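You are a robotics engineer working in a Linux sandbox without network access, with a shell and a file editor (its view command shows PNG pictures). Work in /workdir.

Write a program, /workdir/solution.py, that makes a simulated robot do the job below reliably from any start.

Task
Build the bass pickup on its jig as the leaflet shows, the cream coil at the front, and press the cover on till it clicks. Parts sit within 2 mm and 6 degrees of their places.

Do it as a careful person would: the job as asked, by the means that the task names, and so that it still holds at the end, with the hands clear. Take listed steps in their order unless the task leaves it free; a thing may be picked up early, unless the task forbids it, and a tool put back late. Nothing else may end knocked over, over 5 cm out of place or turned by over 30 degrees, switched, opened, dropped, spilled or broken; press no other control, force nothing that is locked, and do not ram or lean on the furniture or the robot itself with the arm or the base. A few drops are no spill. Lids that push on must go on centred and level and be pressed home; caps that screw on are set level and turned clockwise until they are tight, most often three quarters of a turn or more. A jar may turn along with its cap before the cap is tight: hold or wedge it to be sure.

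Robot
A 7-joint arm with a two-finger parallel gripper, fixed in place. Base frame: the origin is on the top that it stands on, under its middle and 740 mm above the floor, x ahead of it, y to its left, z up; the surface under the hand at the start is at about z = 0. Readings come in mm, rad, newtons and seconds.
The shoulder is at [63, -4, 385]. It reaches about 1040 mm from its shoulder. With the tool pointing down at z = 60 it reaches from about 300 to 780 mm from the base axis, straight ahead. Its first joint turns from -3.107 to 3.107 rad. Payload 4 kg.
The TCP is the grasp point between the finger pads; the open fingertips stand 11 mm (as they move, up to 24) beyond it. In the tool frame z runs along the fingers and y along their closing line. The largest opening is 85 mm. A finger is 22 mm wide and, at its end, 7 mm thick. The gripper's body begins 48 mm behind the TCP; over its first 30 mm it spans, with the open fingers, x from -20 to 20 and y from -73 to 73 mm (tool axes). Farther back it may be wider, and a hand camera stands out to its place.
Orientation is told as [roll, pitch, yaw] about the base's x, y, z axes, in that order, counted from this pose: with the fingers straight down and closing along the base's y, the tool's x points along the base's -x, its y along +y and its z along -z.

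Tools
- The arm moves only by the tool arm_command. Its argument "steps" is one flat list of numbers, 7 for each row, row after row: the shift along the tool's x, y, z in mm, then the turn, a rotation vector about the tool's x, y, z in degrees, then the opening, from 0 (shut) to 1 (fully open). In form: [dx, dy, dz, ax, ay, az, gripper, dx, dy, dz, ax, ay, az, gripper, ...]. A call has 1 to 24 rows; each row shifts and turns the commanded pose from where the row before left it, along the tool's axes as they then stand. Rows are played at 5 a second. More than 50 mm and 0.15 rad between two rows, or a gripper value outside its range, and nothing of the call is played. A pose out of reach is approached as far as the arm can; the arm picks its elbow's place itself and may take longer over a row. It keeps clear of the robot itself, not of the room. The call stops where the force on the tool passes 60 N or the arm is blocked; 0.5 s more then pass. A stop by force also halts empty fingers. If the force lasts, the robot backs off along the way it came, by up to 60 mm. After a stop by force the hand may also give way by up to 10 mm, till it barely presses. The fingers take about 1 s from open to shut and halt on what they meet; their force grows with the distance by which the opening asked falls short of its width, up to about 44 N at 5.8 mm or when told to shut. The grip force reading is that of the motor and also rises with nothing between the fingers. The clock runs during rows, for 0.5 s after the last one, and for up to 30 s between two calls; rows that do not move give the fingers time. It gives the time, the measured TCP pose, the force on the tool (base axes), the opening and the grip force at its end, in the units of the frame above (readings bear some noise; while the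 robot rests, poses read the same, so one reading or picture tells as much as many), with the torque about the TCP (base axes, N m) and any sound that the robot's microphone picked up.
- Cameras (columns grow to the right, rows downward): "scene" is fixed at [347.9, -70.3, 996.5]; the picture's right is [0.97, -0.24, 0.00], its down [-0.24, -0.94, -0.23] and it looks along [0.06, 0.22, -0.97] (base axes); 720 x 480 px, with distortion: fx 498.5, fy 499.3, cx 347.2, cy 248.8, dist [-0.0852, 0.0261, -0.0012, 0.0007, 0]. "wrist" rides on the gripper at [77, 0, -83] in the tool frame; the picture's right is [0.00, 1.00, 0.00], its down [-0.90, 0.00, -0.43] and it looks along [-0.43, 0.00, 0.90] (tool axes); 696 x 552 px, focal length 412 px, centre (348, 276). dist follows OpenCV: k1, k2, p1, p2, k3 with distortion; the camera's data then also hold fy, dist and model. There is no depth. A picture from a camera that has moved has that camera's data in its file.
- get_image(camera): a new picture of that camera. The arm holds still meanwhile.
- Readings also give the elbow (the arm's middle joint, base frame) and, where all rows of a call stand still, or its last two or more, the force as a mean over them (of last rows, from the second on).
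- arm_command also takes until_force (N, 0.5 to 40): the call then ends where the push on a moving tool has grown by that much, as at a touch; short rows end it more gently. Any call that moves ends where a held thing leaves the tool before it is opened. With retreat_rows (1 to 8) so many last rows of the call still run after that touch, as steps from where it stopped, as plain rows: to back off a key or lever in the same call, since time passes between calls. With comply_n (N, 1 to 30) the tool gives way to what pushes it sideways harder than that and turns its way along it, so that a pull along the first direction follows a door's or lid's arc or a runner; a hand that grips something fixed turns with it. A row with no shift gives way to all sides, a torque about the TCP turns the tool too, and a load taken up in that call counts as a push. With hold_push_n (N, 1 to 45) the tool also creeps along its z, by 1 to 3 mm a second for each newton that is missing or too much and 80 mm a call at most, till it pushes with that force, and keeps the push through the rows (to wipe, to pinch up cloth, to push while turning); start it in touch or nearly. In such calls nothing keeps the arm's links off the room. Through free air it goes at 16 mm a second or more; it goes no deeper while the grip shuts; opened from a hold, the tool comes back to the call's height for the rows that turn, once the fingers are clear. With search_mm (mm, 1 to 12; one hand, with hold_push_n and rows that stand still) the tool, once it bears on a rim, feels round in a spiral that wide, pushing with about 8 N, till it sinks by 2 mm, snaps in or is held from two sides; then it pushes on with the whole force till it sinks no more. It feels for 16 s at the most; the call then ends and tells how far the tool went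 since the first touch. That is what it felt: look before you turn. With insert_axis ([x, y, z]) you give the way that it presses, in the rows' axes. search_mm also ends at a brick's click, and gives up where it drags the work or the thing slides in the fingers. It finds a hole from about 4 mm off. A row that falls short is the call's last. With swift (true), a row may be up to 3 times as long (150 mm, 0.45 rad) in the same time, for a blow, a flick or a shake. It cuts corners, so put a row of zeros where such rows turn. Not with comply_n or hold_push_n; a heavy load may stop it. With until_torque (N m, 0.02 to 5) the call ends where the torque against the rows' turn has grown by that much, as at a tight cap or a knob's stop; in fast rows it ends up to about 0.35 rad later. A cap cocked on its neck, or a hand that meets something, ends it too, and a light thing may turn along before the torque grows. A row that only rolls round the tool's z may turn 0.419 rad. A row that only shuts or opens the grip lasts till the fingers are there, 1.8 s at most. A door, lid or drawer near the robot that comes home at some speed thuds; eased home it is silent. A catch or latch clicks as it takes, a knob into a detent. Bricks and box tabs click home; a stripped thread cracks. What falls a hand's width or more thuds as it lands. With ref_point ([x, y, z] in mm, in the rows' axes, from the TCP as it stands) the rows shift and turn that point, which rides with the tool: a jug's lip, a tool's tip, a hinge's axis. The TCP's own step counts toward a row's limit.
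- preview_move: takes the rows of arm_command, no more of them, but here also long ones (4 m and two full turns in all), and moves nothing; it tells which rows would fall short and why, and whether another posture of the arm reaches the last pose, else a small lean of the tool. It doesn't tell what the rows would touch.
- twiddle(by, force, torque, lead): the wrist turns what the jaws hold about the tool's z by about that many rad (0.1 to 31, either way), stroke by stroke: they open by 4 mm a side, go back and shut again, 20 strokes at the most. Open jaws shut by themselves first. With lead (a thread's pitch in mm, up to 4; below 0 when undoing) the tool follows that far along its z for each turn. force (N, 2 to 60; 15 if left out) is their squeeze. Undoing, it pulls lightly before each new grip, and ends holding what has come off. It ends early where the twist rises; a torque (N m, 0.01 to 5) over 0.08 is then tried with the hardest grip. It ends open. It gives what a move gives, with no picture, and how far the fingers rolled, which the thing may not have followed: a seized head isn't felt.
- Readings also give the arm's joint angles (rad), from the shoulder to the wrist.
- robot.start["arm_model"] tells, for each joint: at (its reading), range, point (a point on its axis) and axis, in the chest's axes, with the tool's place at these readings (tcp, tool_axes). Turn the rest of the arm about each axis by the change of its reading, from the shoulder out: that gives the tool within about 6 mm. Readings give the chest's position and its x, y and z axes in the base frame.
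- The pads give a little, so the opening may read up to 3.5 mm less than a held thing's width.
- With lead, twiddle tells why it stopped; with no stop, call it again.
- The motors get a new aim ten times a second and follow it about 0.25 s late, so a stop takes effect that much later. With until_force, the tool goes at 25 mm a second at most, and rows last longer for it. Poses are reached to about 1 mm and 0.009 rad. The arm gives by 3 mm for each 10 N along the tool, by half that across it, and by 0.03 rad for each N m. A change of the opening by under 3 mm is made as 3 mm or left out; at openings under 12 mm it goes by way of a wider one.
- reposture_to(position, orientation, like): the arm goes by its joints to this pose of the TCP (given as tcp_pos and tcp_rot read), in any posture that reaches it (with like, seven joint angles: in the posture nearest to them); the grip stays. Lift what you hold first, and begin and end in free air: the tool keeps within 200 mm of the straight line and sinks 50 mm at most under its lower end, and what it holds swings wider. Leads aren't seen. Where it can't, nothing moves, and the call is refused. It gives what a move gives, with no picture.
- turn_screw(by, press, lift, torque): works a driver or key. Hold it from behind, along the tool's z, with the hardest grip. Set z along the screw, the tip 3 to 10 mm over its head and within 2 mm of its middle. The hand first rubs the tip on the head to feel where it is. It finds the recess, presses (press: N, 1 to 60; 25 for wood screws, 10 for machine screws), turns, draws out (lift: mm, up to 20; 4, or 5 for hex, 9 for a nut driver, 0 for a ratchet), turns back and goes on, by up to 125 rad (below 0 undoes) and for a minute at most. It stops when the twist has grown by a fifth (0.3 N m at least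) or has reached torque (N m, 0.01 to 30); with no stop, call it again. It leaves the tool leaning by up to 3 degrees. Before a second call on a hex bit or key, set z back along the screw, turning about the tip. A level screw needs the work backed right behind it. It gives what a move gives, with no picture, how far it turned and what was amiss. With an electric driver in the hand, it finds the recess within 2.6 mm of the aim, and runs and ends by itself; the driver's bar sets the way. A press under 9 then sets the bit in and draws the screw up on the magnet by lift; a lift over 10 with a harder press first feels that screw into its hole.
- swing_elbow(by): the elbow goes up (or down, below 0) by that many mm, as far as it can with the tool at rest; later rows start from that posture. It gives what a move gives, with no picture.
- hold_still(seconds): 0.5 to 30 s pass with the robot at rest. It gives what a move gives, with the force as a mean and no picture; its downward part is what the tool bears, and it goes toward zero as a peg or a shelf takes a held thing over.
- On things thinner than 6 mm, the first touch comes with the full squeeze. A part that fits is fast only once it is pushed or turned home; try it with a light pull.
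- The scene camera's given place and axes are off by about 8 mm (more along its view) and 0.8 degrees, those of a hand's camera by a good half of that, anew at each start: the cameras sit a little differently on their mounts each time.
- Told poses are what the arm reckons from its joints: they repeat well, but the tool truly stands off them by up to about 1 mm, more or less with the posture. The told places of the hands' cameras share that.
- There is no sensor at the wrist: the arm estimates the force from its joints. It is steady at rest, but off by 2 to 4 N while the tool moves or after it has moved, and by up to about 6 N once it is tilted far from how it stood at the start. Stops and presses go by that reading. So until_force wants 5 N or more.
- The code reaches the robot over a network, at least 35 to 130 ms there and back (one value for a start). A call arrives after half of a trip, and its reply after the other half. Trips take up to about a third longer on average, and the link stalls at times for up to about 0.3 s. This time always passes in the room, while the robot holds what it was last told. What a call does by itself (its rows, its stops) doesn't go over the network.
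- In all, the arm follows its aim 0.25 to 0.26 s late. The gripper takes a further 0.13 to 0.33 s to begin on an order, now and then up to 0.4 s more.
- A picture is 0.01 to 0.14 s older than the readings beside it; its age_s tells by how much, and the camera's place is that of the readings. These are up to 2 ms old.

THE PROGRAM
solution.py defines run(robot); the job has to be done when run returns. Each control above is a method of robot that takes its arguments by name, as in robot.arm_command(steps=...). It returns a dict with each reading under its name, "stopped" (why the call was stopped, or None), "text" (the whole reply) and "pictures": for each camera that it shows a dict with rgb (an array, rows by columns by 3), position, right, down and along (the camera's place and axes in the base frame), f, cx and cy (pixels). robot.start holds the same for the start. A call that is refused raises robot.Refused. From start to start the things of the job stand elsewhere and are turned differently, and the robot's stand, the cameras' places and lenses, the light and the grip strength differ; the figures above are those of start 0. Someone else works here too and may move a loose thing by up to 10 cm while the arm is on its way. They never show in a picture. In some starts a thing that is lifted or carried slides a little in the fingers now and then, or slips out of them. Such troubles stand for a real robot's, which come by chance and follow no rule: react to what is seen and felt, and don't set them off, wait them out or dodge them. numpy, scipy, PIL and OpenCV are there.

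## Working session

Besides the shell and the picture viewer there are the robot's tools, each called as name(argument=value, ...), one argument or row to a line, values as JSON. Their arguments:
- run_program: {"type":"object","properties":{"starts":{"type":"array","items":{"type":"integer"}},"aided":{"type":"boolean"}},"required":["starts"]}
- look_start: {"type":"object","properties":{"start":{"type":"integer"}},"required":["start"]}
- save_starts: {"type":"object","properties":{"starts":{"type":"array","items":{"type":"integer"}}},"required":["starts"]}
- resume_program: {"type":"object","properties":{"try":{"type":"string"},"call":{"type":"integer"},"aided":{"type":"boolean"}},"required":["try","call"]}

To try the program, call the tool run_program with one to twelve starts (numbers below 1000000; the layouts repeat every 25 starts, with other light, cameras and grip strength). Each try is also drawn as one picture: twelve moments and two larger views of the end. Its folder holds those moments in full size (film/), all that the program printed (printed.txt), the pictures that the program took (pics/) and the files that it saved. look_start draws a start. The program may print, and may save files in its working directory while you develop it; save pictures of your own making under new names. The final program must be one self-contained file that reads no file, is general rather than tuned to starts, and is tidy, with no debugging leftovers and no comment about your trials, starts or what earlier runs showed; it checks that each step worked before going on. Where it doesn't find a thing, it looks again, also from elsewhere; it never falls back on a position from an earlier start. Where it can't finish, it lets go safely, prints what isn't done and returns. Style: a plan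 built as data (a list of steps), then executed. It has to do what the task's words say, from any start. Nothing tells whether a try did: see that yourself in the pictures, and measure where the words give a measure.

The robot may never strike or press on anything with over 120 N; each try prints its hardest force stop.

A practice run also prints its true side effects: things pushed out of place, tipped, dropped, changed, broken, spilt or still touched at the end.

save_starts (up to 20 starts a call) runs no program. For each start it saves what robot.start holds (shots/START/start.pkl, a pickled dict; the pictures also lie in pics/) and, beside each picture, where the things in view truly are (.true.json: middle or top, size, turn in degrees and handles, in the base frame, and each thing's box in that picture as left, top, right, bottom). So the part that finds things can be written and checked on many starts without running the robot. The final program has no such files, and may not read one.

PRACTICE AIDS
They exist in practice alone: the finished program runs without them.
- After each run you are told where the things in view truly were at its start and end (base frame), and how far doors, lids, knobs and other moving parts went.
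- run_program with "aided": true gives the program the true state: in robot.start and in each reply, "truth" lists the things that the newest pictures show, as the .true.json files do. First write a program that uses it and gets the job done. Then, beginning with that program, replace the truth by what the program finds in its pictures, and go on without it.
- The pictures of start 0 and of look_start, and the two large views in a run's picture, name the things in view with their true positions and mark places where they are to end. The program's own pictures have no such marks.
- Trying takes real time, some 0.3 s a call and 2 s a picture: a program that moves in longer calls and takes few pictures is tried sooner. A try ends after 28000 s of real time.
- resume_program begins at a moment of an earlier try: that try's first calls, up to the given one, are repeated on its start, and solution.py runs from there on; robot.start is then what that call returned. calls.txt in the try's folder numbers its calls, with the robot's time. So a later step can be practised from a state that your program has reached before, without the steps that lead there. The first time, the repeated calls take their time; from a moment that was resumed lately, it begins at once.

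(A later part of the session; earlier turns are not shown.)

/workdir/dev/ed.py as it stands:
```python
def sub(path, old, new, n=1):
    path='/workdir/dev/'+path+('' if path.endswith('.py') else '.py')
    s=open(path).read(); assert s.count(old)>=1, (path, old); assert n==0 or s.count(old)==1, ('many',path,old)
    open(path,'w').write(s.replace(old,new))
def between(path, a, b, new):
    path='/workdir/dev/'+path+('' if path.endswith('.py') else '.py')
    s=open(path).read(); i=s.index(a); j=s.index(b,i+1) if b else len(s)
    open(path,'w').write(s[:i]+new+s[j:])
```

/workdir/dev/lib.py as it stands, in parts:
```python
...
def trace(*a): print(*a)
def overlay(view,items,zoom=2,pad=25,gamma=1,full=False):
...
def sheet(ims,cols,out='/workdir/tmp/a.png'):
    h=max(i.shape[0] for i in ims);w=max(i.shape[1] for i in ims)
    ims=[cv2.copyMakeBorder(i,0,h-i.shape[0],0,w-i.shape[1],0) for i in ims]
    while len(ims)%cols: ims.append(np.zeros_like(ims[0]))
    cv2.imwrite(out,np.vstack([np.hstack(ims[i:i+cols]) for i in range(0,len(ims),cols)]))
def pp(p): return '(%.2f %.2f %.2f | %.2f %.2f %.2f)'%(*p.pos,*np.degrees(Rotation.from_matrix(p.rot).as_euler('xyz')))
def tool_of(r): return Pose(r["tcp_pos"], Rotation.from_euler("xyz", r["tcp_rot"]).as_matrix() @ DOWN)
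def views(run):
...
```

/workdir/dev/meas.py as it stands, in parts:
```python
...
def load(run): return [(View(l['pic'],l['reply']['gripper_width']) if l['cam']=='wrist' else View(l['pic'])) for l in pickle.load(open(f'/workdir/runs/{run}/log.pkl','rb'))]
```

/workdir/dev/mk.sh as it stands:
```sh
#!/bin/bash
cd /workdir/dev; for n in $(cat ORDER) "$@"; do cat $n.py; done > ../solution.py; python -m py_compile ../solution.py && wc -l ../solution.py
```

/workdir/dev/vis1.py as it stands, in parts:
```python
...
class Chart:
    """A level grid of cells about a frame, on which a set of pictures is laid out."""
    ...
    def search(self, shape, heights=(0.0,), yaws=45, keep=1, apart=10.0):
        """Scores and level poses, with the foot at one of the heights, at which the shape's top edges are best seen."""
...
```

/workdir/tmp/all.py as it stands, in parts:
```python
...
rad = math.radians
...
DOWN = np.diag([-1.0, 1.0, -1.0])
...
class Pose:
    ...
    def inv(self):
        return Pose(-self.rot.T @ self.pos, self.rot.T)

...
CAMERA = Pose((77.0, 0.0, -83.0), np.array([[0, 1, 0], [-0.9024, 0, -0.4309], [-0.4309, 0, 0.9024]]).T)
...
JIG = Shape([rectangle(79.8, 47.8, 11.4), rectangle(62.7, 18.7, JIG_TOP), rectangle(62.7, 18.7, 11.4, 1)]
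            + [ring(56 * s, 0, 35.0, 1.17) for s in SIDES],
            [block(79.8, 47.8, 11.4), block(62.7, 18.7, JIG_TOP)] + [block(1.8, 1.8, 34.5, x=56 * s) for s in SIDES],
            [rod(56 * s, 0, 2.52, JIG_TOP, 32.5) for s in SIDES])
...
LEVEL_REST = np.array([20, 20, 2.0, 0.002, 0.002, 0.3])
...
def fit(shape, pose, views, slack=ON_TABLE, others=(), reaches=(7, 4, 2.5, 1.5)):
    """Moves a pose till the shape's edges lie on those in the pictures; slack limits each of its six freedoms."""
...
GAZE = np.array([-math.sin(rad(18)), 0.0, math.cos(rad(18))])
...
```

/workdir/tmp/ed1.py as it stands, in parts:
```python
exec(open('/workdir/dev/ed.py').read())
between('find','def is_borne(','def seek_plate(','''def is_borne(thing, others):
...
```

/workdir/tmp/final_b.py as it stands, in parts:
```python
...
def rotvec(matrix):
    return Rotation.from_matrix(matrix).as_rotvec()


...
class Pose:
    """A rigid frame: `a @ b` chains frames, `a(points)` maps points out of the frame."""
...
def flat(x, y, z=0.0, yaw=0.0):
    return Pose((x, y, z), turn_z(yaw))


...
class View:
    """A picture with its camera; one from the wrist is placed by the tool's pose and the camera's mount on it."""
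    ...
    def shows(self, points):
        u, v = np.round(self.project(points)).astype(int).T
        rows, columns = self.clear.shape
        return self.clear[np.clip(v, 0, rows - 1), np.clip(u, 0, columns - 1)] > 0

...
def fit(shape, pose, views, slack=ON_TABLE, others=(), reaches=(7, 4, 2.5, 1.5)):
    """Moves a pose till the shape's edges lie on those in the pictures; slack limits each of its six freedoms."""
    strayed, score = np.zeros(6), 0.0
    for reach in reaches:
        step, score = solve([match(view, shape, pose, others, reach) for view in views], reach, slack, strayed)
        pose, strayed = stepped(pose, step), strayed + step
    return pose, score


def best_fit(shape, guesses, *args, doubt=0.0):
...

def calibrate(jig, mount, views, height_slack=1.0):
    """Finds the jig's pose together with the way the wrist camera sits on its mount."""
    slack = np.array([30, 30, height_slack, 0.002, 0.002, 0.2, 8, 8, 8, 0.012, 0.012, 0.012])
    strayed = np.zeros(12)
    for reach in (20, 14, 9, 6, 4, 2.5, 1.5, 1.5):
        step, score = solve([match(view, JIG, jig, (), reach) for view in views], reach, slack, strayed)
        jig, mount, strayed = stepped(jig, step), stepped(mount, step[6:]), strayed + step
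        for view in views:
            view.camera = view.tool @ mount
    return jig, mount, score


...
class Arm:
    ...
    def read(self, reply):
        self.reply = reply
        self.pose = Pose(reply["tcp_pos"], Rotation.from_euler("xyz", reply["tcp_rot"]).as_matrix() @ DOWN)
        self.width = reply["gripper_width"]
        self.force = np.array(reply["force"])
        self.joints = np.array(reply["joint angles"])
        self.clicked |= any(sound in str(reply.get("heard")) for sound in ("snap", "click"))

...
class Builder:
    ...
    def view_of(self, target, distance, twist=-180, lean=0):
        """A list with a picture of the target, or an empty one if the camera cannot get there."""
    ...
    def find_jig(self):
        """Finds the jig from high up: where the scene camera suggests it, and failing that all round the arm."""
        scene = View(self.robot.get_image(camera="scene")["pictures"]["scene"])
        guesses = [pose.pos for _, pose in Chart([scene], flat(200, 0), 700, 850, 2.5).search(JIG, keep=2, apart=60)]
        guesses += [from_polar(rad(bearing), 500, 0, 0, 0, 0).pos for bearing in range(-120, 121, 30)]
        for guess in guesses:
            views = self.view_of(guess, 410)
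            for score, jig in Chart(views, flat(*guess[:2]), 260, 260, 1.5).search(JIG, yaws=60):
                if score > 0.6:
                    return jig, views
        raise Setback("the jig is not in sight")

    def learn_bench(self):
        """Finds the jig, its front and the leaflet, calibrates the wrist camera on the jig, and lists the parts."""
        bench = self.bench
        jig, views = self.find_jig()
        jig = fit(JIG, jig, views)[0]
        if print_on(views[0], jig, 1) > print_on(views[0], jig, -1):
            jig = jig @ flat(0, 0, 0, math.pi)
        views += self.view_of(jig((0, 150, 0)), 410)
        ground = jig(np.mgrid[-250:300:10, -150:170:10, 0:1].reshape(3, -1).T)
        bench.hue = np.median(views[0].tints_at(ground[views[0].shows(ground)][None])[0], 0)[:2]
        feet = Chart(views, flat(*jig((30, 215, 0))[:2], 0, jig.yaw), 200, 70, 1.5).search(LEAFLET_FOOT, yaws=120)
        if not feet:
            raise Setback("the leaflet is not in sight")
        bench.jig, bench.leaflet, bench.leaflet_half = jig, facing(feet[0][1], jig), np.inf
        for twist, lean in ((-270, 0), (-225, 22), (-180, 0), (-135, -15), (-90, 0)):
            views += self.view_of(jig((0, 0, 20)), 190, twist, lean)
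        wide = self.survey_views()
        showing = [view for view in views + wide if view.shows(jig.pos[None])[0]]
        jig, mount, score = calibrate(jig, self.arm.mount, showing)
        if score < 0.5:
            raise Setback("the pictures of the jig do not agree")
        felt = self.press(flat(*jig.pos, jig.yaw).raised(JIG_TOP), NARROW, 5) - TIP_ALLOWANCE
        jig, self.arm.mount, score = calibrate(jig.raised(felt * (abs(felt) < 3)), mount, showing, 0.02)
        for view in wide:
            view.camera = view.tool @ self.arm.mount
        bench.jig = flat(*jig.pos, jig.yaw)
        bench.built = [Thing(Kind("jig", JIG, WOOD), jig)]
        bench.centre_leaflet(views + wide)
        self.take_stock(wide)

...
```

View /workdir/runs/045_start110/film.png

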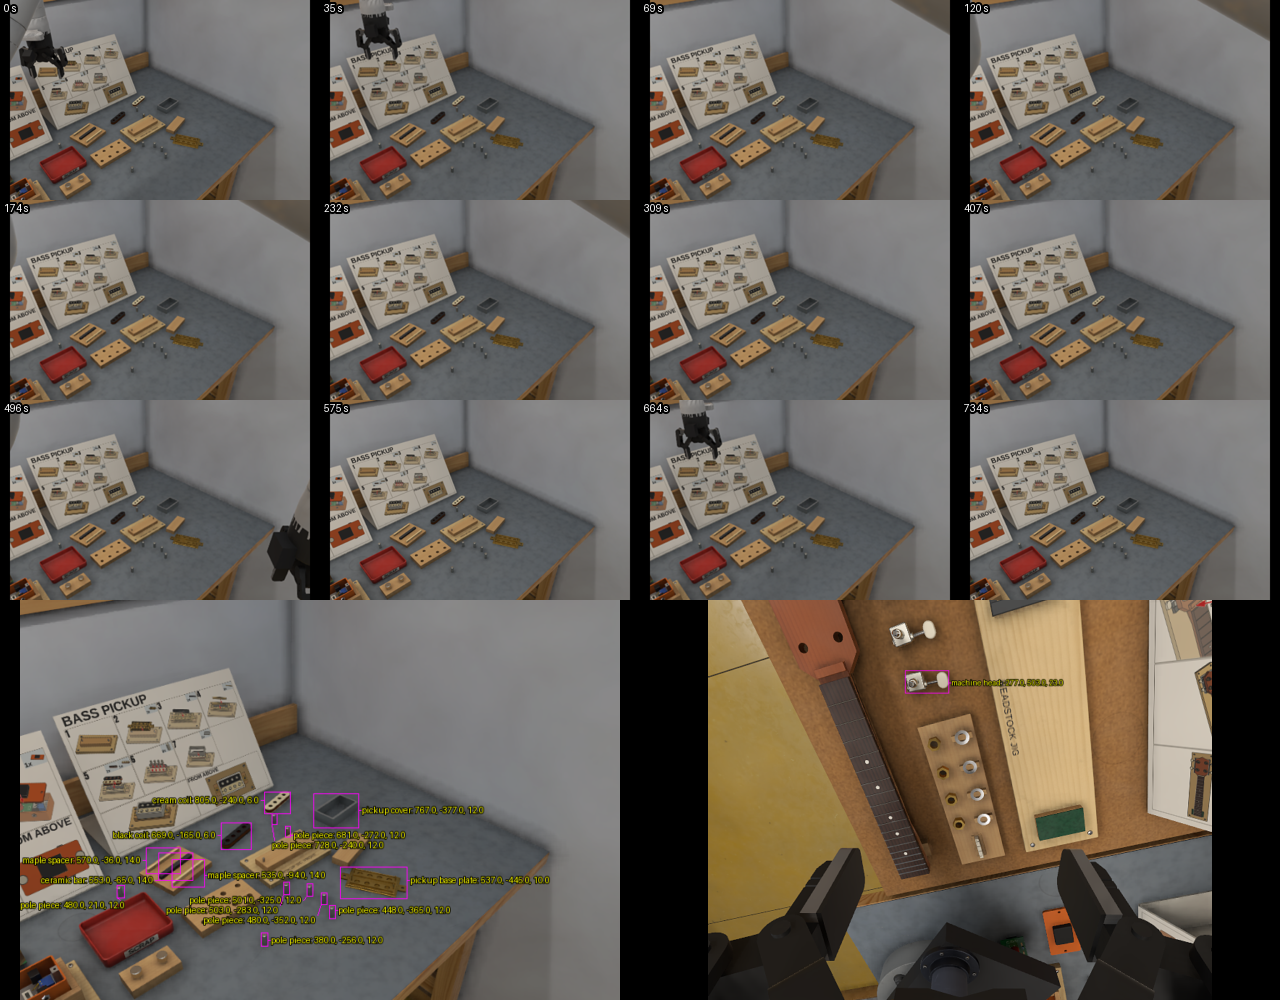

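```bash
cd /workdir && cat dev/vis1.py && cat > tmp/t.py <<'EOF'
exec(open('/workdir/dev/lib.py').read())
L=pickle.load(open('/workdir/runs/045_start110/log.pkl','rb'))
V=[View(l['pic'],tool_of(l['reply']),Pose(*l['mount']),l['reply']['gripper_width']) for l in L[:13]]
print(pp(CAMERA.inv()@Pose(*L[0]['mount'])))
J=flat(602,-276,0,rad(-45))
ims=[]
for i,v in enumerate(V):
    sh=v.shows(J.pos[None])[0]
    print(i,pp(v.tool@Pose(rot=DOWN)),sh)
    if sh:
        r=Chart([v],flat(602,-276),260,260,1.5).search(JIG,yaws=60,keep=3)
        print('   ',[(round(s,2),pp(p)) for s,p in r])
        p,s=fit(JIG,r[0][1],[v]); print('   fit',pp(p),s)
        p,s=fit(JIG,r[0][1],[v],LEVEL_REST*[1,1,5,1,1,1]); print('   fit z',pp(p),s)
        ims.append(overlay(v,[(JIG,J)],zoom=1,full=True))
sheet(ims[:4],2)
EOF
python tmp/t.py
```

```text
# ---------------------------------------------------------------- searching pictures

LEVEL = 3.0


class Chart:
    """A level grid of cells about a frame, on which a set of pictures is laid out."""

    def __init__(self, views, frame, half_x, half_y, cell):
        self.frame, self.cell = frame, cell
        x, y = np.meshgrid(np.arange(-half_x, half_x, cell), np.arange(-half_y, half_y, cell))
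        self.ground = frame(np.dstack([x, y, 0 * x]))
        self.size = x.shape
        self.padded = [cv2.getOptimalDFTSize(n + int(90 / cell)) for n in self.size]
        self.views = views
        self.spectra = {}

    def blend(self, z, layer_of):
        """The mean of a layer made from each picture as it would lie at height z; steep views count most."""
        total, weights = 0.0, np.full(self.size, 1e-3, np.float32)
        points = (self.ground + (0, 0, z)).astype(np.float32)
        for view in self.views:
            uv = view.project(points).astype(np.float32)
            seen = cv2.erode(cv2.remap(view.clear, uv, None, cv2.INTER_NEAREST), None) > 0
            if seen.any():
                weight = seen * np.clip(unit(view.camera.pos - points)[..., 2] - 0.35, 0, 1) ** 2
                total = total + weight * layer_of(sample(view.image, uv), seen)
                weights += weight
        return total / weights

    @staticmethod
    def edge_layer(image, seen):
        """Edges as complex numbers of twice their direction, near 1 in size where they are clear."""
        gx, gy = cv2.Sobel(image, -1, 1, 0), cv2.Sobel(image, -1, 0, 1)
        xx, yy, xy = (np.einsum("ijk,ijk->ij", a, b) for a, b in ((gx, gx), (gy, gy), (gx, gy)))
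        return (yy - xx - 2j * xy) / (xx + yy + 12 * np.median((xx + yy)[seen]) + 1)

    def spectrum(self, level):
        if level not in self.spectra:
            field = np.zeros(self.size) + self.blend(level * LEVEL, self.edge_layer)
            self.spectra[level] = fft.fft2(field.astype(np.complex64), self.padded)
        return self.spectra[level]

    def search(self, shape, heights=(0.0,), yaws=45, keep=1, apart=10.0):
        """Scores and level poses, with the foot at one of the heights, at which the shape's top edges are best seen."""
        edges = shape.outline
        levels = np.round(edges[:, 2] / LEVEL).astype(int)
        best, best_yaw, best_z = np.zeros((3,) + self.size)
        for yaw in np.arange(yaws) * math.pi / yaws:
            place = (edges[:, 0] + 1j * edges[:, 1]) * np.exp(1j * yaw) / self.cell
            cells = np.round([place.imag, place.real]).astype(int)
            doubled = ((edges[:, 3] + 1j * edges[:, 4]) * np.exp(1j * yaw)) ** 2 / len(edges)
            patterns = {}
            for level in set(levels):
                pattern = np.zeros(self.padded, np.complex64)
                np.add.at(pattern, tuple(cells[:, levels == level]), doubled[levels == level])
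                patterns[level] = fft.fft2(pattern).conj()
            for z in heights:
                product = sum(self.spectrum(level + round(z / LEVEL)) * pattern for level, pattern in patterns.items())
                score = fft.ifft2(product).real[:self.size[0], :self.size[1]]
                better = score > best
                best[better], best_yaw[better], best_z[better] = score[better], yaw, z
        peaks = np.argwhere((best == ndimage.maximum_filter(best, int(2 * apart / self.cell) | 1)) & (best > 0.05))
        return [(best[cell], flat(*self.ground[cell][:2], best_z[cell], self.frame.yaw + best_yaw[cell]))
                for cell in sorted(map(tuple, peaks), key=lambda cell: -best[cell])[:keep]]
(-0.70 -0.66 8.11 | 0.09 -0.10 -0.01)
0 (636.50 -303.20 307.90 | -0.11 0.00 152.29) True
    [(np.float64(0.56), '(604.50 -279.50 0.00 | 0.00 0.00 135.00)'), (np.float64(0.44), '(484.50 -177.50 0.00 | 0.00 0.00 135.00)'), (np.float64(0.32), '(510.00 -150.50 0.00 | 0.00 0.00 135.00)')]
   fit (605.69 -278.56 -0.09 | -0.01 0.00 135.09) 0.42617587891874115
   fit z (596.43 -273.66 -19.62 | 0.01 0.03 134.85) 0.8941395041501461
1 (576.50 -60.70 307.30 | 0.11 0.11 173.38) True
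    [(np.float64(0.58), '(600.00 -267.50 0.00 | 0.00 0.00 135.00)'), (np.float64(0.28), '(507.00 -134.00 0.00 | 0.00 0.00 135.00)'), (np.float64(0.28), '(495.00 -122.00 0.00 | 0.00 0.00 135.00)')]
   fit (598.71 -270.38 -0.15 | 0.01 0.01 134.86) 0.40130711383036927
   fit z (594.92 -276.18 -16.74 | -0.04 0.09 134.55) 0.879871844940793
2 (-214.60 -474.50 308.60 | 0.00 0.23 59.99) False
3 (60.10 -550.00 307.50 | -0.11 -0.17 90.01) False
4 (334.60 -477.10 306.00 | 0.11 0.00 119.92) False
5 (536.00 -274.60 306.50 | -0.17 -0.17 149.89) True
    [(np.float64(0.5), '(598.50 -278.00 0.00 | 0.00 0.00 135.00)'), (np.float64(0.41), '(477.00 -176.00 0.00 | 0.00 0.00 135.00)'), (np.float64(0.35), '(457.50 -195.50 0.00 | 0.00 0.00 135.00)')]
   fit (600.34 -277.81 0.00 | -0.02 -0.00 134.84) 0.42952647917755155
   fit z (596.53 -274.30 -18.43 | 0.02 0.03 134.83) 0.9234335653331315
6 (609.80 0.40 306.30 | 0.17 -0.11 179.97) True
    [(np.float64(0.44), '(603.00 -263.00 0.00 | 0.00 0.00 135.00)'), (np.float64(0.36), '(588.00 -252.50 0.00 | 0.00 0.00 132.00)'), (np.float64(0.31), '(532.50 -72.50 0.00 | 0.00 0.00 150.00)')]
   fit (599.84 -267.46 -0.21 | -0.02 0.00 134.84) 0.4553182722369047
   fit z (594.31 -276.69 -18.37 | 0.01 0.02 134.57) 0.8569670006237129
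7 (535.30 275.00 306.70 | 0.00 0.11 -150.00) False
8 (334.80 475.60 307.10 | 0.00 -0.17 -120.03) False
9 (59.60 549.10 307.50 | 0.11 0.23 -89.78) False
10 (-214.90 475.70 306.50 | 0.11 0.11 -60.22) False
11 (637.70 -301.60 308.20 | 0.11 -0.11 152.41) True
    [(np.float64(0.56), '(604.50 -278.00 0.00 | 0.00 0.00 135.00)'), (np.float64(0.46), '(483.00 -177.50 0.00 | 0.00 0.00 135.00)'), (np.float64(0.33), '(622.50 -260.00 0.00 | 0.00 0.00 135.00)')]
   fit (604.27 -279.35 -0.14 | -0.02 0.00 133.68) 0.3145037427022948
   fit z (599.54 -277.68 -18.82 | 0.01 0.01 134.87) 0.6838324179771365
12 (624.00 -91.80 307.50 | 0.11 0.23 170.63) True
    [(np.float64(0.59), '(600.00 -264.50 0.00 | 0.00 0.00 135.00)'), (np.float64(0.3), '(628.50 -243.50 0.00 | 0.00 0.00 135.00)'), (np.float64(0.29), '(510.00 -135.50 0.00 | 0.00 0.00 135.00)')]
   fit (597.28 -266.15 -0.14 | 0.01 -0.03 134.90) 0.38178961652752563
   fit z (595.96 -275.50 -17.59 | -0.02 0.06 134.65) 0.9003069554806254
```

View /workdir/tmp/a.png

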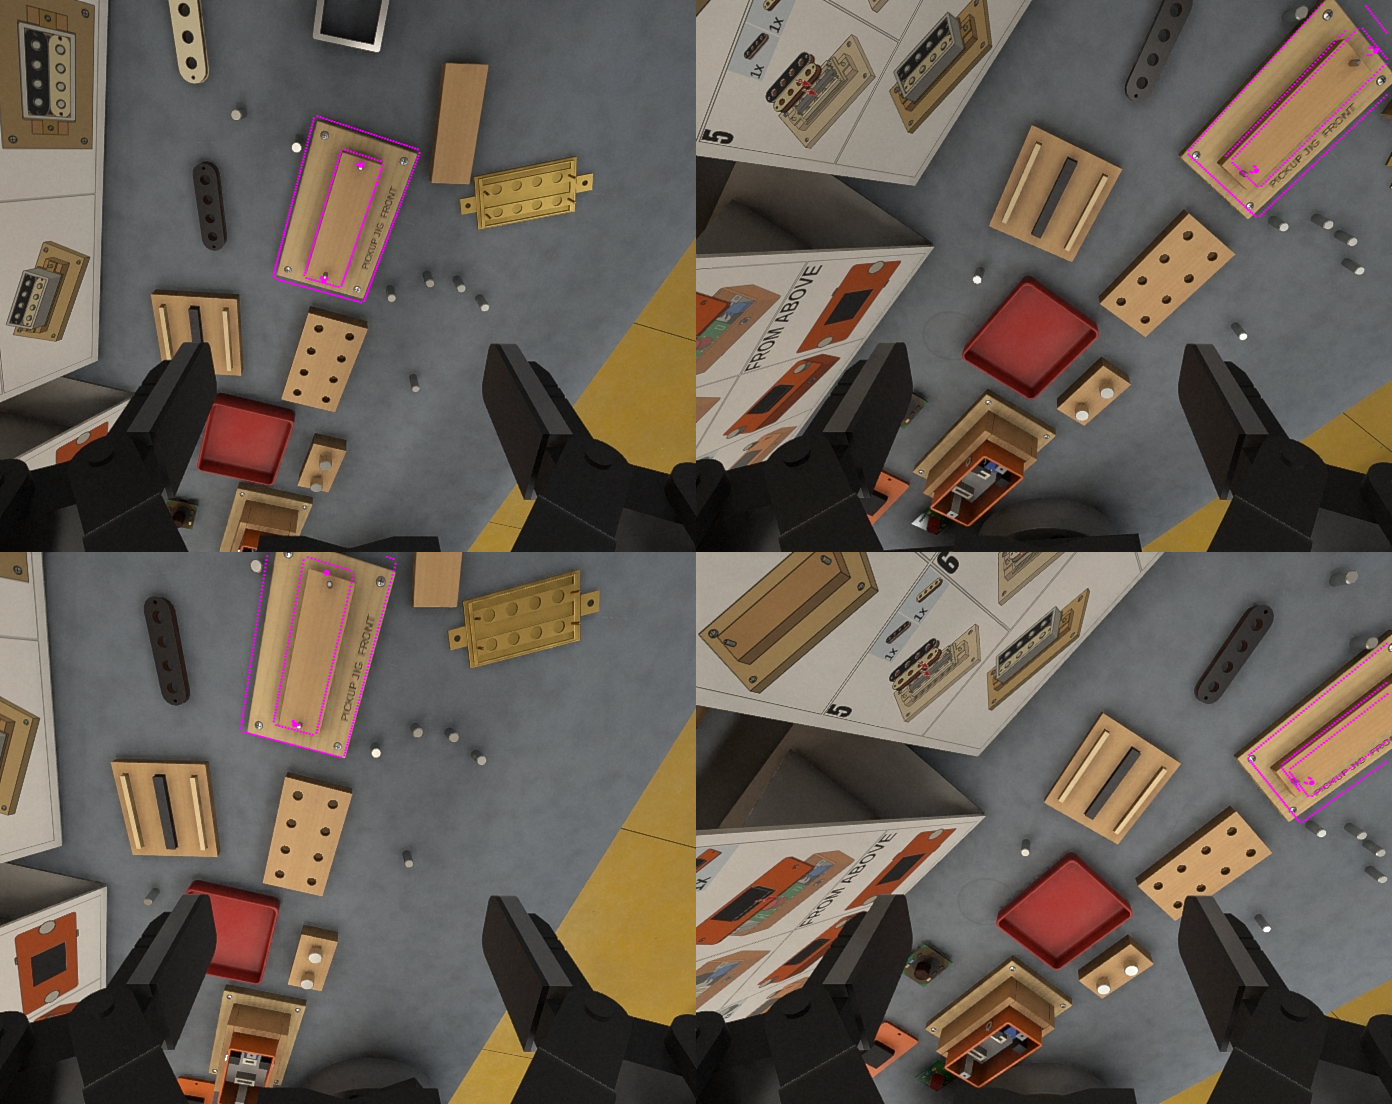

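```bash
cd /workdir && grep -n "CAMERA =" -A3 dev/*.py | head; sed -n 1,75p dev/vis0.py; cat > tmp/t.py <<'EOF'
exec(open('/workdir/dev/lib.py').read())
rows={}
for d in sorted(glob.glob('/workdir/runs/0[2-4]*')):
    if not os.path.exists(d+'/log.pkl'): continue
    k=int(d.split('start')[-1].split('_')[0]) if d.split('start')[-1].split('_')[0].isdigit() else None
    if k in rows: continue
    try: L=pickle.load(open(d+'/log.pkl','rb'))
    except Exception: continue
    if len(L)<25: continue
    a,b=Pose(*L[0]['mount']),Pose(*L[-1]['mount'])
    if np.allclose(a.pos,b.pos): continue
    e=a.inv()@b; t=CAMERA.inv()@a; c=CAMERA.inv()@b
    rows[k]=np.r_[e.pos,np.degrees(rotvec(e.rot)),t.pos,c.pos]
R=np.array(list(rows.values())); print(len(R))
print('mean',R.mean(0)); print('std',R.std(0)); print('max',np.abs(R).max(0))
for k,r in sorted(rows.items(),key=lambda kv:-abs(kv[1][2]))[:8]: print(k,r)
EOF
python tmp/t.py
```

```text
dev/core_old.py:71:CAMERA = Pose((77.0, 0.0, -83.0), np.array([[0, 1, 0], [-0.9024, 0, -0.4309], [-0.4309, 0, 0.9024]]).T)
dev/core_old.py-72-AXIS = np.array([60.0, 0.0])
dev/core_old.py-73-
dev/core_old.py-74-
--
dev/kin.py:10:CAMERA = Pose((77.0, 0.0, -83.0), np.array([[0, 1, 0], [-0.9024, 0, -0.4309], [-0.4309, 0, 0.9024]]).T)
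dev/kin.py-11-
dev/kin.py-12-
dev/kin.py-13-def block(hx, hy, top, foot=0.0, x=0.0, y=0.0):


# ---------------------------------------------------------------- outlines

def stroke(a, b, facing=UP, pitch=2.5, least=1):
    """Edge samples along a straight line; each row is point, tangent and the side it is seen from."""
    a, b = np.array(a, float), np.array(b, float)
    n = max(least, int(np.linalg.norm(b - a) / pitch) - 1)
    s = (np.arange(n)[:, None] + 1) / (n + 1)
    return np.hstack([a + (b - a) * s, np.tile(np.r_[unit(b - a), facing], (n, 1))])


def ring(x, y, z, radius, start=0.0, sweep=2 * math.pi, side=0, pitch=2.0):
    """Edge samples along a level arc, seen from above (side 0), from outside (side 1) or from in between."""
    n = max(10, int(abs(sweep) * radius / pitch))
    t = start + sweep * (np.arange(n) + 0.5) / n
    out = np.stack([np.cos(t), np.sin(t), 0 * t], 1)
    return np.hstack([[x, y, z] + radius * out, np.cross(UP, out), unit(side * out + (1 - side) * UP)])


def rectangle(hx, hy, z, side=0, x=0.0, y=0.0, pitch=2.5, least=1):
    corners = [(x + hx, y - hy, z), (x + hx, y + hy, z), (x - hx, y + hy, z), (x - hx, y - hy, z)]
    outward = [(1, 0, 0), (0, 1, 0), (-1, 0, 0), (0, -1, 0)]
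    return np.vstack([stroke(a, b, np.multiply(out, side) if side else UP, pitch, least)
                      for a, b, out in zip(corners, corners[1:] + corners[:1], outward)])


def oval(half, radius, z, side=0):
    return np.vstack([edge for s in (1, -1) for edge in (
        ring(s * half, 0, z, radius, -s * math.pi / 2, math.pi, side),
        stroke((-half, s * radius, z), (half, s * radius, z), (0, s * side, 0) if side else UP))])


def moved(edges, pose):
    return np.hstack([pose(edges[:, :3]), edges[:, 3:6] @ pose.rot.T, edges[:, 6:] @ pose.rot.T])


def rod(x, y, radius, foot, top):
    return np.array([x, y, foot]), np.array([x, y, top]), radius


class Shape:
    """Edges to look for, solid boxes, rods (two ends and a radius), and the outline from above."""

    def __init__(self, edges, boxes=(), rods=(), outline=None):
        self.edges = np.vstack(edges)
        self.boxes = np.array(boxes, float).reshape(-1, 2, 3)
        self.rods = rods
        self.reach = np.abs(self.boxes).max(initial=0.0)
        self.outline = self.edges[self.edges[:, 8] > 0.5] if outline is None else outline

    def seen_from(self, eye):
        """Points and tangents of the edges that face an eye given in the shape's own frame."""
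        rows = [self.edges]
        for start, end, radius in self.rods:
            aside = np.cross(unit(end - start), eye - start)
            toward = unit(np.cross(aside, end - start))
            share = min(1.0, radius / np.linalg.norm(aside))
            for side in SIDES:
                out = radius * (share * toward + side * math.sqrt(1 - share ** 2) * unit(aside))
                rows.append(stroke(start + out, end + out, toward, 1.5))
        rows = np.vstack(rows)
        faces = np.sum(unit(eye - rows[:, :3]) * rows[:, 6:], 1) > 0.15
        return rows[faces, :3], rows[faces, 3:6]


def hidden_by(boxes, points, eye):
    """Which points lie behind one of the boxes, all given in one frame."""
    ray = eye - points
    ray = np.where(np.abs(ray) < 1e-6, 1e-6, ray)
    t = (boxes[:, :, None, :] - points) / ray
    near, far = t.min(1).max(2), t.max(1).min(2)
    return ((near < far) & (far > 0.004) & (near < 1)).any(0)


76
mean [ 0.04  0.08  0.37 -0.   -0.04 -0.02  0.09  0.08 -0.28  0.13  0.16  0.09]
std [2.68 3.09 5.72 0.28 0.3  0.28 0.86 0.81 0.59 2.4  2.83 5.52]
max [ 7.5   9.04 16.13  0.76  0.75  0.67  1.7   2.7   2.93  6.87  8.6  15.99]
203 [ 4.79 -0.05 16.13 -0.1   0.2   0.08  0.95  0.63 -0.14  5.73  0.55 15.99]
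22 [ -1.92  -1.57 -13.56   0.33  -0.08   0.02   0.7    0.22   2.93  -1.23  -1.36 -10.63]
5 [  0.32   0.15 -12.99   0.21   0.21  -0.11  -1.2    0.63   2.4   -0.86   0.78 -10.59]
54 [ 3.85  5.6  10.99  0.38  0.24 -0.38 -0.99 -0.44 -0.58  2.85  5.18 10.41]
57 [  1.65   1.01 -10.97  -0.01  -0.33   0.01   0.6   -0.22   0.23   2.25   0.78 -10.75]
25 [ 2.34 -0.53 -9.6  -0.07 -0.58  0.4   0.65  0.75 -0.25  2.98  0.24 -9.86]
109 [-2.    1.38  9.48 -0.46  0.75  0.02  0.25  1.39  0.11 -1.75  2.77  9.59]
53 [-2.34 -2.92  9.36  0.48  0.35 -0.13  1.1  -0.19 -0.53 -1.23 -3.09  8.83]
```

```bash
cd /workdir && cat > tmp/t.py <<'EOF'
exec(open('/workdir/dev/lib.py').read())
seen=set(); out=[]
def test(v,J,tag,m):
    c=v.camera; g=c.pos+c.rot[:,2]*0; 
    tgt=v.tool(CAMERA.pos+GAZE*410)
    ch=Chart([v],flat(*tgt[:2]),260,260,1.5)
    r0=ch.search(JIG,yaws=60,keep=1)
    r=ch.search(JIG,range(-24,25,6),yaws=60,keep=3,apart=25)
    res=[]
    for s,p in r:
        v.camera=v.tool@m
        j,m2,sc=calibrate(flat(*p.pos[:2],0,p.yaw),m,[v])
        res.append((np.linalg.norm(j.pos[:2]-J)<15,round(s,2),round(sc,2),p.pos[2],round((m.inv()@m2).pos[2],1)))
    return round(r0[0][0],2),res
for d in sorted(glob.glob('/workdir/runs/0[2-4]*'),reverse=True):
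    if not os.path.exists(d+'/log.pkl'): continue
    k=d.split('start')[-1]
    if k in seen or not k.isdigit(): continue
    L=pickle.load(open(d+'/log.pkl','rb'))
    if len(L)<25: continue
    st=glob.glob(d+'/state_*.pkl')
    a,b=Pose(*L[0]['mount']),Pose(*L[-1]['mount'])
    if k!='110' and np.allclose(a.pos,b.pos): continue
    seen.add(k)
    J=pickle.load(open(st[0],'rb'))['jig'][0][:2] if st else np.array([602,-276])
    for l in L[:11 if k=='110' else 1]:
        v=View(l['pic'],tool_of(l['reply']),a,l['reply']['gripper_width'])
        r0,res=test(v,J,k,a)
        t=[x[1:] for x in res if x[0]]; f=[x[1:3] for x in res if not x[0]]
        out.append((k,r0,t[:1],np.max(f,0) if f else None,round((a.inv()@b).pos[2],1)))
    if len(seen)>45: break
pickle.dump(out,open('/workdir/tmp/o.pkl','wb'))
for o in out: print(o[0],o[1],[tuple(map(float,x)) for x in o[2]],o[3],o[4])
EOF
time python tmp/t.py
```

```text
122 0.82 [(0.82, 0.87, 0.0, -1.9)] [0.52 0.45] -3.3
118 0.83 [(0.83, 0.9, 0.0, -0.2)] [0.56 0.44] -3.4
114 0.78 [(0.84, 0.91, -6.0, -3.0)] [0.43 0.4 ] -2.7
110 0.55 [(0.86, 0.91, -24.0, -16.5)] [0.48 0.45] 0.0
110 0.51 [(0.59, 0.9, -18.0, -15.6)] [0.36 0.42] 0.0
110 0.33 [] [0.34 0.39] 0.0
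110 0.33 [] [0.34 0.35] 0.0
110 0.27 [] [0.36 0.5 ] 0.0
110 0.5 [(0.76, 0.93, -18.0, -16.0)] [0.46 0.48] 0.0
110 0.29 [(0.34, 0.86, 24.0, -16.0)] [0.32 0.36] 0.0
110 0.3 [] [0.41 0.43] 0.0
110 0.32 [] [0.33 0.35] 0.0
110 0.43 [] [0.46 0.45] 0.0
110 0.52 [] [0.57 0.5 ] 0.0
105 0.86 [(0.86, 0.92, 0.0, -1.2)] [0.45 0.4 ] -2.0
101 0.84 [(0.84, 0.89, 0.0, 5.5)] [0.48 0.47] 8.8
7 0.87 [(0.87, 0.93, 0.0, 0.8)] [0.42 0.37] 1.5
4 0.89 [(0.89, 0.94, 0.0, -0.5)] [0.46 0.49] -0.6
21 0.82 [(0.82, 0.9, 0.0, 4.0)] [0.45 0.4 ] 6.4
209 0.76 [(0.88, 0.93, 12.0, 7.5)] [0.37 0.37] 8.3
17 0.81 [(0.81, 0.91, 0.0, -1.1)] [0.48 0.47] -3.0
13 0.82 [(0.82, 0.94, 6.0, 4.2)] [0.48 0.41] 4.6
205 0.88 [(0.88, 0.93, 0.0, 3.1)] [0.49 0.48] 3.9
203 0.69 [(0.89, 0.93, 12.0, 12.5)] [0.52 0.47] 16.1
201 0.82 [(0.82, 0.91, 0.0, 2.1)] [0.48 0.47] 4.5
206 0.81 [(0.81, 0.88, 0.0, -3.3)] [0.52 0.48] -4.0
170 0.84 [(0.87, 0.94, -6.0, -8.1)] [0.56 0.55] -9.0
168 0.79 [(0.82, 0.86, -6.0, -4.2)] [0.54 0.42] -3.8
165 0.8 [(0.8, 0.91, 0.0, 0.5)] [0.44 0.46] 3.5
164 0.82 [(0.82, 0.89, 0.0, 1.2)] [0.42 0.39] -1.3
162 0.85 [(0.87, 0.91, -6.0, -1.5)] [0.53 0.48] 0.2
158 0.84 [(0.84, 0.92, 0.0, 2.7)] [0.46 0.44] 3.0
157 0.88 [(0.88, 0.94, 0.0, 1.9)] [0.4  0.53] 2.3
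155 0.84 [(0.86, 0.91, 6.0, 5.3)] [0.48 0.45] 5.1
153 0.8 [(0.84, 0.9, 12.0, 6.7)] [0.52 0.43] 7.3
150 0.86 [(0.88, 0.92, -6.0, -3.8)] [0.39 0.44] -2.5
149 0.77 [(0.84, 0.9, -12.0, -6.7)] [0.49 0.48] -8.5
147 0.85 [(0.85, 0.91, 0.0, -1.5)] [0.52 0.46] 0.2
144 0.82 [(0.87, 0.93, -6.0, -3.8)] [0.61 0.55] -2.7
142 0.84 [(0.85, 0.91, 6.0, 2.8)] [0.51 0.49] 5.9
141 0.79 [(0.81, 0.93, -6.0, -1.5)] [0.53 0.51] 3.2
138 0.84 [(0.85, 0.89, -6.0, -0.9)] [0.48 0.5 ] 0.5
135 0.81 [(0.81, 0.92, 0.0, 3.6)] [0.47 0.45] 6.7
134 0.85 [(0.85, 0.94, 0.0, 4.9)] [0.37 0.38] 7.0
131 0.81 [(0.83, 0.92, -6.0, -0.7)] [0.47 0.48] -0.9
129 0.91 [(0.91, 0.96, 0.0, 0.7)] [0.47 0.52] 0.8
127 0.86 [(0.86, 0.89, 0.0, -1.6)] [0.4  0.39] 1.7
126 0.83 [(0.87, 0.93, -6.0, -2.4)] [0.49 0.49] -3.5
121 0.85 [(0.85, 0.93, 0.0, 2.9)] [0.48 0.4 ] 4.1
111 0.81 [(0.83, 0.9, -6.0, -1.2)] [0.48 0.48] 0.4
109 0.8 [(0.86, 0.88, 6.0, 6.3)] [0.39 0.41] 9.5
108 0.8 [(0.84, 0.92, -6.0, -5.1)] [0.49 0.43] -4.4
107 0.85 [(0.86, 0.93, -6.0, -4.9)] [0.38 0.44] -6.9
104 0.78 [(0.86, 0.93, -6.0, -5.7)] [0.51 0.55] -5.0
103 0.85 [(0.85, 0.88, 0.0, 4.0)] [0.5  0.43] 1.5
100 0.85 [(0.85, 0.93, 0.0, 0.4)] [0.39 0.47] 0.6
real	3m13.869s
user	3m12.456s
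sys	0m4.122s
```

```bash
cd /workdir && cat > tmp/e.py <<'EOF'
exec(open('/workdir/dev/ed.py').read())
sub('fit','''def calibrate(jig, mount, views, height_slack=1.0):''','''def remount(views, mount):
    for view in views:
        view.camera = view.tool @ mount


def calibrate(jig, mount, views, height_slack=1.0):''')
sub('fit','''    strayed = np.zeros(12)
    for reach''','''    strayed = np.zeros(12)
    remount(views, mount)
    for reach''')
sub('fit','''strayed + step
        for view in views:
            view.camera = view.tool @ mount
''','''strayed + step
        remount(views, mount)
''')
sub('job','''        for view in wide:
            view.camera = view.tool @ self.arm.mount
''','''        remount(wide, self.arm.mount)
''')
sub('job','''        """Finds the jig from high up: where the scene camera suggests it, and failing that all round the arm."""
''','''        """Finds the jig from high up: where the scene camera suggests it, and failing that all round the arm.

        Till the wrist camera is calibrated, the table may seem higher or lower than it is.
        """
''')
sub('job','''            for score, jig in Chart(views, flat(*guess[:2]), 260, 260, 1.5).search(JIG, yaws=60):
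                if score > 0.6:
                    return jig, views
''','''            for _, near in Chart(views, flat(*guess[:2]), 260, 260, 1.5).search(JIG, range(-24, 25, 6), 60, 3, 25):
                jig, mount, score = calibrate(flat(*near.pos[:2], 0, near.yaw), self.arm.mount, views)
                trace('find jig', pp(jig), score, pp(self.arm.mount.inv() @ mount))  #dbg
                if score > 0.7:
                    self.arm.mount = mount
                    return jig, self.view_of(jig.pos, 410) + views
''')
sub('job','''        jig = fit(JIG, jig, views)[0]
        if print_on''','''        jig = fit(JIG, jig, views[:1])[0]
        if print_on''')
EOF
python tmp/e.py && python dev/final.py tmp/final_b.py; sed -n 75,153p dev/vis0.py; grep -h "^jig\|^felt\|again (" runs/045*/trace.txt runs/044*/trace.txt | cut -c1-220
```

```text
unused run 1789
unused numpy 18
unused lower 1589
unused tuck_in 1593
unused snap_on 1608
1798 lines; long: 0

def sample(image, uv):
    return cv2.remap(image, np.asarray(uv, np.float32), None, cv2.INTER_LINEAR)


def tint_of(rgb):
    """Colour as the logarithms of red over green, green over blue, and brightness."""
    logs = np.log(rgb + 6)
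    return np.stack([logs[..., 0] - logs[..., 1], logs[..., 1] - logs[..., 2], logs.mean(-1)], -1)


def camera_of(picture):
    return Pose(picture["position"], Rotation.from_matrix(
        np.array([picture["right"], picture["down"], picture["along"]]).T).as_matrix())


class View:
    """A picture with its camera; one from the wrist is placed by the tool's pose and the camera's mount on it."""

    def __init__(self, picture, tool=None, mount=None, width=None):
        self.tool = tool
        self.camera = camera_of(picture) if tool is None else tool @ mount
        self.focal = np.array([picture["f"], picture.get("fy", picture["f"])])
        self.centre = np.array([picture["cx"], picture["cy"]]) - 0.5
        self.dist = picture.get("dist")
        self.rgb = picture["rgb"]
        self.image = cv2.GaussianBlur(self.rgb.astype(np.float32), (0, 0), 0.8)
        self.noise = max(0.25, float(np.median(np.linalg.norm(self.image[::3, 2:] - self.image[::3, :-2], axis=2))) / 2)
        self.clear = np.zeros(self.rgb.shape[:2], np.uint8)
        self.clear[4:-4, 4:-4] = 1
        if tool is not None:
            stand = np.minimum(STAND_BOXES, (np.inf, np.inf, 230.0))
            own = np.zeros_like(self.clear)
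            for corners in self.project(np.vstack([tool(corners_of(finger_boxes(width))), corners_of(stand)])):
                cv2.fillConvexPoly(own, cv2.convexHull(np.round(corners).astype(np.int32)), 1)
            self.clear[cv2.dilate(own, np.ones((7, 7), np.uint8)) > 0] = 0

    def unmasked(self):
        view = copy.copy(self)
        view.clear = np.pad(np.ones_like(self.clear[4:-4, 4:-4]), 4)
        return view

    def project(self, points):
        local = (points - self.camera.pos) @ self.camera.rot
        xy = local[..., :2] / np.maximum(local[..., 2:], 5.0)
        if self.dist is not None:
            k1, k2, p1, p2, k3 = self.dist
            x, y = np.clip(xy[..., 0], -1.3, 1.3), np.clip(xy[..., 1], -1.3, 1.3)
            r2 = x * x + y * y
            gain = 1 + r2 * (k1 + r2 * (k2 + r2 * k3))
            xy = np.stack([x * gain + 2 * p1 * x * y + p2 * (r2 + 2 * x * x),
                           y * gain + p1 * (r2 + 2 * y * y) + 2 * p2 * x * y], -1)
        return xy * self.focal + self.centre

    def tints_at(self, points):
        return tint_of(sample(self.image, self.project(points)))

    def shows(self, points):
        u, v = np.round(self.project(points)).astype(int).T
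        rows, columns = self.clear.shape
        return self.clear[np.clip(v, 0, rows - 1), np.clip(u, 0, columns - 1)] > 0

    def edges_near(self, points, tangents, reach):
        """For each point: the image normal, how far along it the best edge lies, and that edge's clarity (0 to 1)."""
        uv = self.project(points)
        along = unit(self.project(points + 0.2 * tangents) - uv)
        normal = along[:, ::-1] * (1, -1)
        offsets = np.arange(-math.ceil(reach) - 1.5, math.ceil(reach) + 1.6, 0.5)
        profile = sum(sample(self.image, (uv + s * along)[:, None] + offsets[:, None] * normal[:, None])
                      for s in (-1.8, 0.0, 1.8)) / 3
        slope = np.linalg.norm(profile[:, 3:] - profile[:, :-3], axis=2) / 1.5 / self.noise
        offsets = (offsets[3:] + offsets[:-3]) / 2
        before, here, after = slope[:, :-2], slope[:, 1:-1], slope[:, 2:]
        clarity = np.where((here >= before) & (here > after), here ** 2 / (here ** 2 + 9), 0)
        best = np.argmax(clarity * here ** 0.3 * np.exp(-0.5 * (offsets[1:-1] / reach) ** 2), 1)
        k = np.arange(len(uv))
        bend = np.minimum(before[k, best] - 2 * here[k, best] + after[k, best], -1e-6)
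        shift = offsets[1:-1][best] + np.clip(0.25 * (before[k, best] - after[k, best]) / bend, -0.3, 0.3)
        return normal, shift, clarity[k, best]
jig (600.26 -275.87 0.11 | -0.04 0.05 -45.01) 0.8172576661122618 mount (-0.90 3.28 7.92 | 0.03 0.21 -0.18) leaflet (7.13 220.00 0.05 | 0.04 -0.05 1.25) 0.0019606082 0.013264882
felt -0.5079930101449748 -0.39945366871959576
  again (600.26 -275.90 -0.39 | -0.06 0.08 -45.02) 0.812921722775637
jig (229.69 -419.64 -0.36 | 0.09 -0.03 -89.99) 0.8427024592554693 mount (-0.17 -3.33 -2.74 | -0.20 0.00 -0.16) leaflet (34.92 177.65 0.07 | -0.09 0.03 2.83) 0.0038362378 0.023010049
felt 0.15659946620460796 -0.19945366871959613
  again (229.70 -419.64 -0.20 | 0.11 -0.03 -89.99) 0.8427393683011246
jig (636.61 -311.04 -0.01 | 0.04 -0.01 -44.91) 0.8083646115464969 mount (2.82 2.83 -2.86 | -0.25 -0.00 -0.29) leaflet (8.65 228.01 -0.14 | -0.04 0.01 2.84) 0.0030451585 0.017214816
felt -0.08508377208012807 -0.09945366871959477
  again (636.61 -311.04 -0.10 | 0.05 -0.00 -44.91) 0.8080834414951846
jig (600.73 -275.75 -0.23 | -0.04 0.03 -45.07) 0.7990225513673355 mount (-1.58 -8.61 -3.63 | 0.10 -0.10 -0.49) leaflet (18.74 200.90 0.37 | 0.04 -0.04 4.16) 0.0031563358 0.02007898
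felt 0.03144916396420139 -0.19945366871959413
  again (600.73 -275.75 -0.20 | -0.03 0.03 -45.06) 0.7989015537426636
jig (600.99 -275.77 0.16 | 0.12 -0.08 -44.97) 0.8348653333656393 mount (3.41 -2.45 -4.15 | -0.03 -0.20 0.31) leaflet (1.94 198.64 -0.56 | -0.11 0.08 0.44) 0.002777502 0.018099777
felt -0.16048960568948734 0.0005463312803971054
  again (600.99 -275.77 0.00 | 0.14 -0.08 -44.96) 0.8335724150503669
jig (600.64 -275.63 -0.20 | -0.02 -0.01 -44.97) 0.8421845252543361 mount (1.01 -4.14 3.95 | -0.03 0.43 -0.55) leaflet (-37.13 199.00 0.26 | 0.01 0.01 -11.16) 0.0016690298 0.02276386
felt -0.10066277237423127 -0.29945366871960055
  again (600.64 -275.63 -0.30 | -0.01 -0.00 -44.97) 0.8422576292966601
jig (601.78 -276.01 0.31 | 0.10 -0.10 -45.00) 0.8142922801312867 mount (3.66 -2.08 -2.95 | 0.31 0.42 -0.04) leaflet (-7.39 214.23 -0.66 | -0.10 0.10 -1.71) 0.0032804697 0.024617309
felt -0.21230925642959453 0.10054633128040769
  again (601.78 -276.01 0.10 | 0.11 -0.11 -44.99) 0.8134268410292796
jig (320.27 229.77 0.20 | 0.08 0.01 -0.04) 0.8321378323481118 mount (-1.66 -1.77 7.27 | 0.23 0.08 0.27) leaflet (27.44 202.85 -0.47 | -0.08 -0.01 1.58) 0.0021329825 0.021560363
felt -0.30237331306554727 -0.09945366871959652
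  again (320.27 229.76 -0.10 | 0.08 0.02 -0.04) 0.8311356162769868
jig (134.31 459.54 0.01 | -0.03 -0.04 45.02) 0.8199406537574236 mount (-1.69 -0.67 5.78 | -0.65 -0.09 0.10) leaflet (18.19 217.66 0.08 | 0.03 0.04 6.03) 0.0030887655 0.01991904
felt -0.10970344125040588 -0.09945366871959543
  again (134.31 459.54 -0.10 | -0.02 -0.04 45.02) 0.8202019698079595
jig (636.65 -310.78 -0.34 | 0.00 0.08 -44.97) 0.8361599651244669 mount (3.92 1.29 -0.84 | 0.36 0.08 0.30) leaflet (13.32 223.80 0.34 | -0.00 -0.08 -2.75) 0.0020117823 0.018100047
felt 0.04276753686643242 -0.2994536687195979
  again (636.65 -310.78 -0.30 | 0.01 0.09 -44.97) 0.836400665174272
jig (319.89 229.80 -0.06 | 0.13 -0.05 0.04) 0.8502086441260834 mount (-4.23 0.95 1.29 | -0.11 0.29 0.04) leaflet (44.96 221.01 -0.48 | -0.13 0.04 -4.68) 0.0024402416 0.02644429
felt -0.23719201211084884 -0.29945366871958995
  again (319.89 229.80 -0.30 | 0.15 -0.06 0.04) 0.8500288250629565
```

```bash
cd /workdir && dev/mk.sh
```

```text
1851 ../solution.py
```

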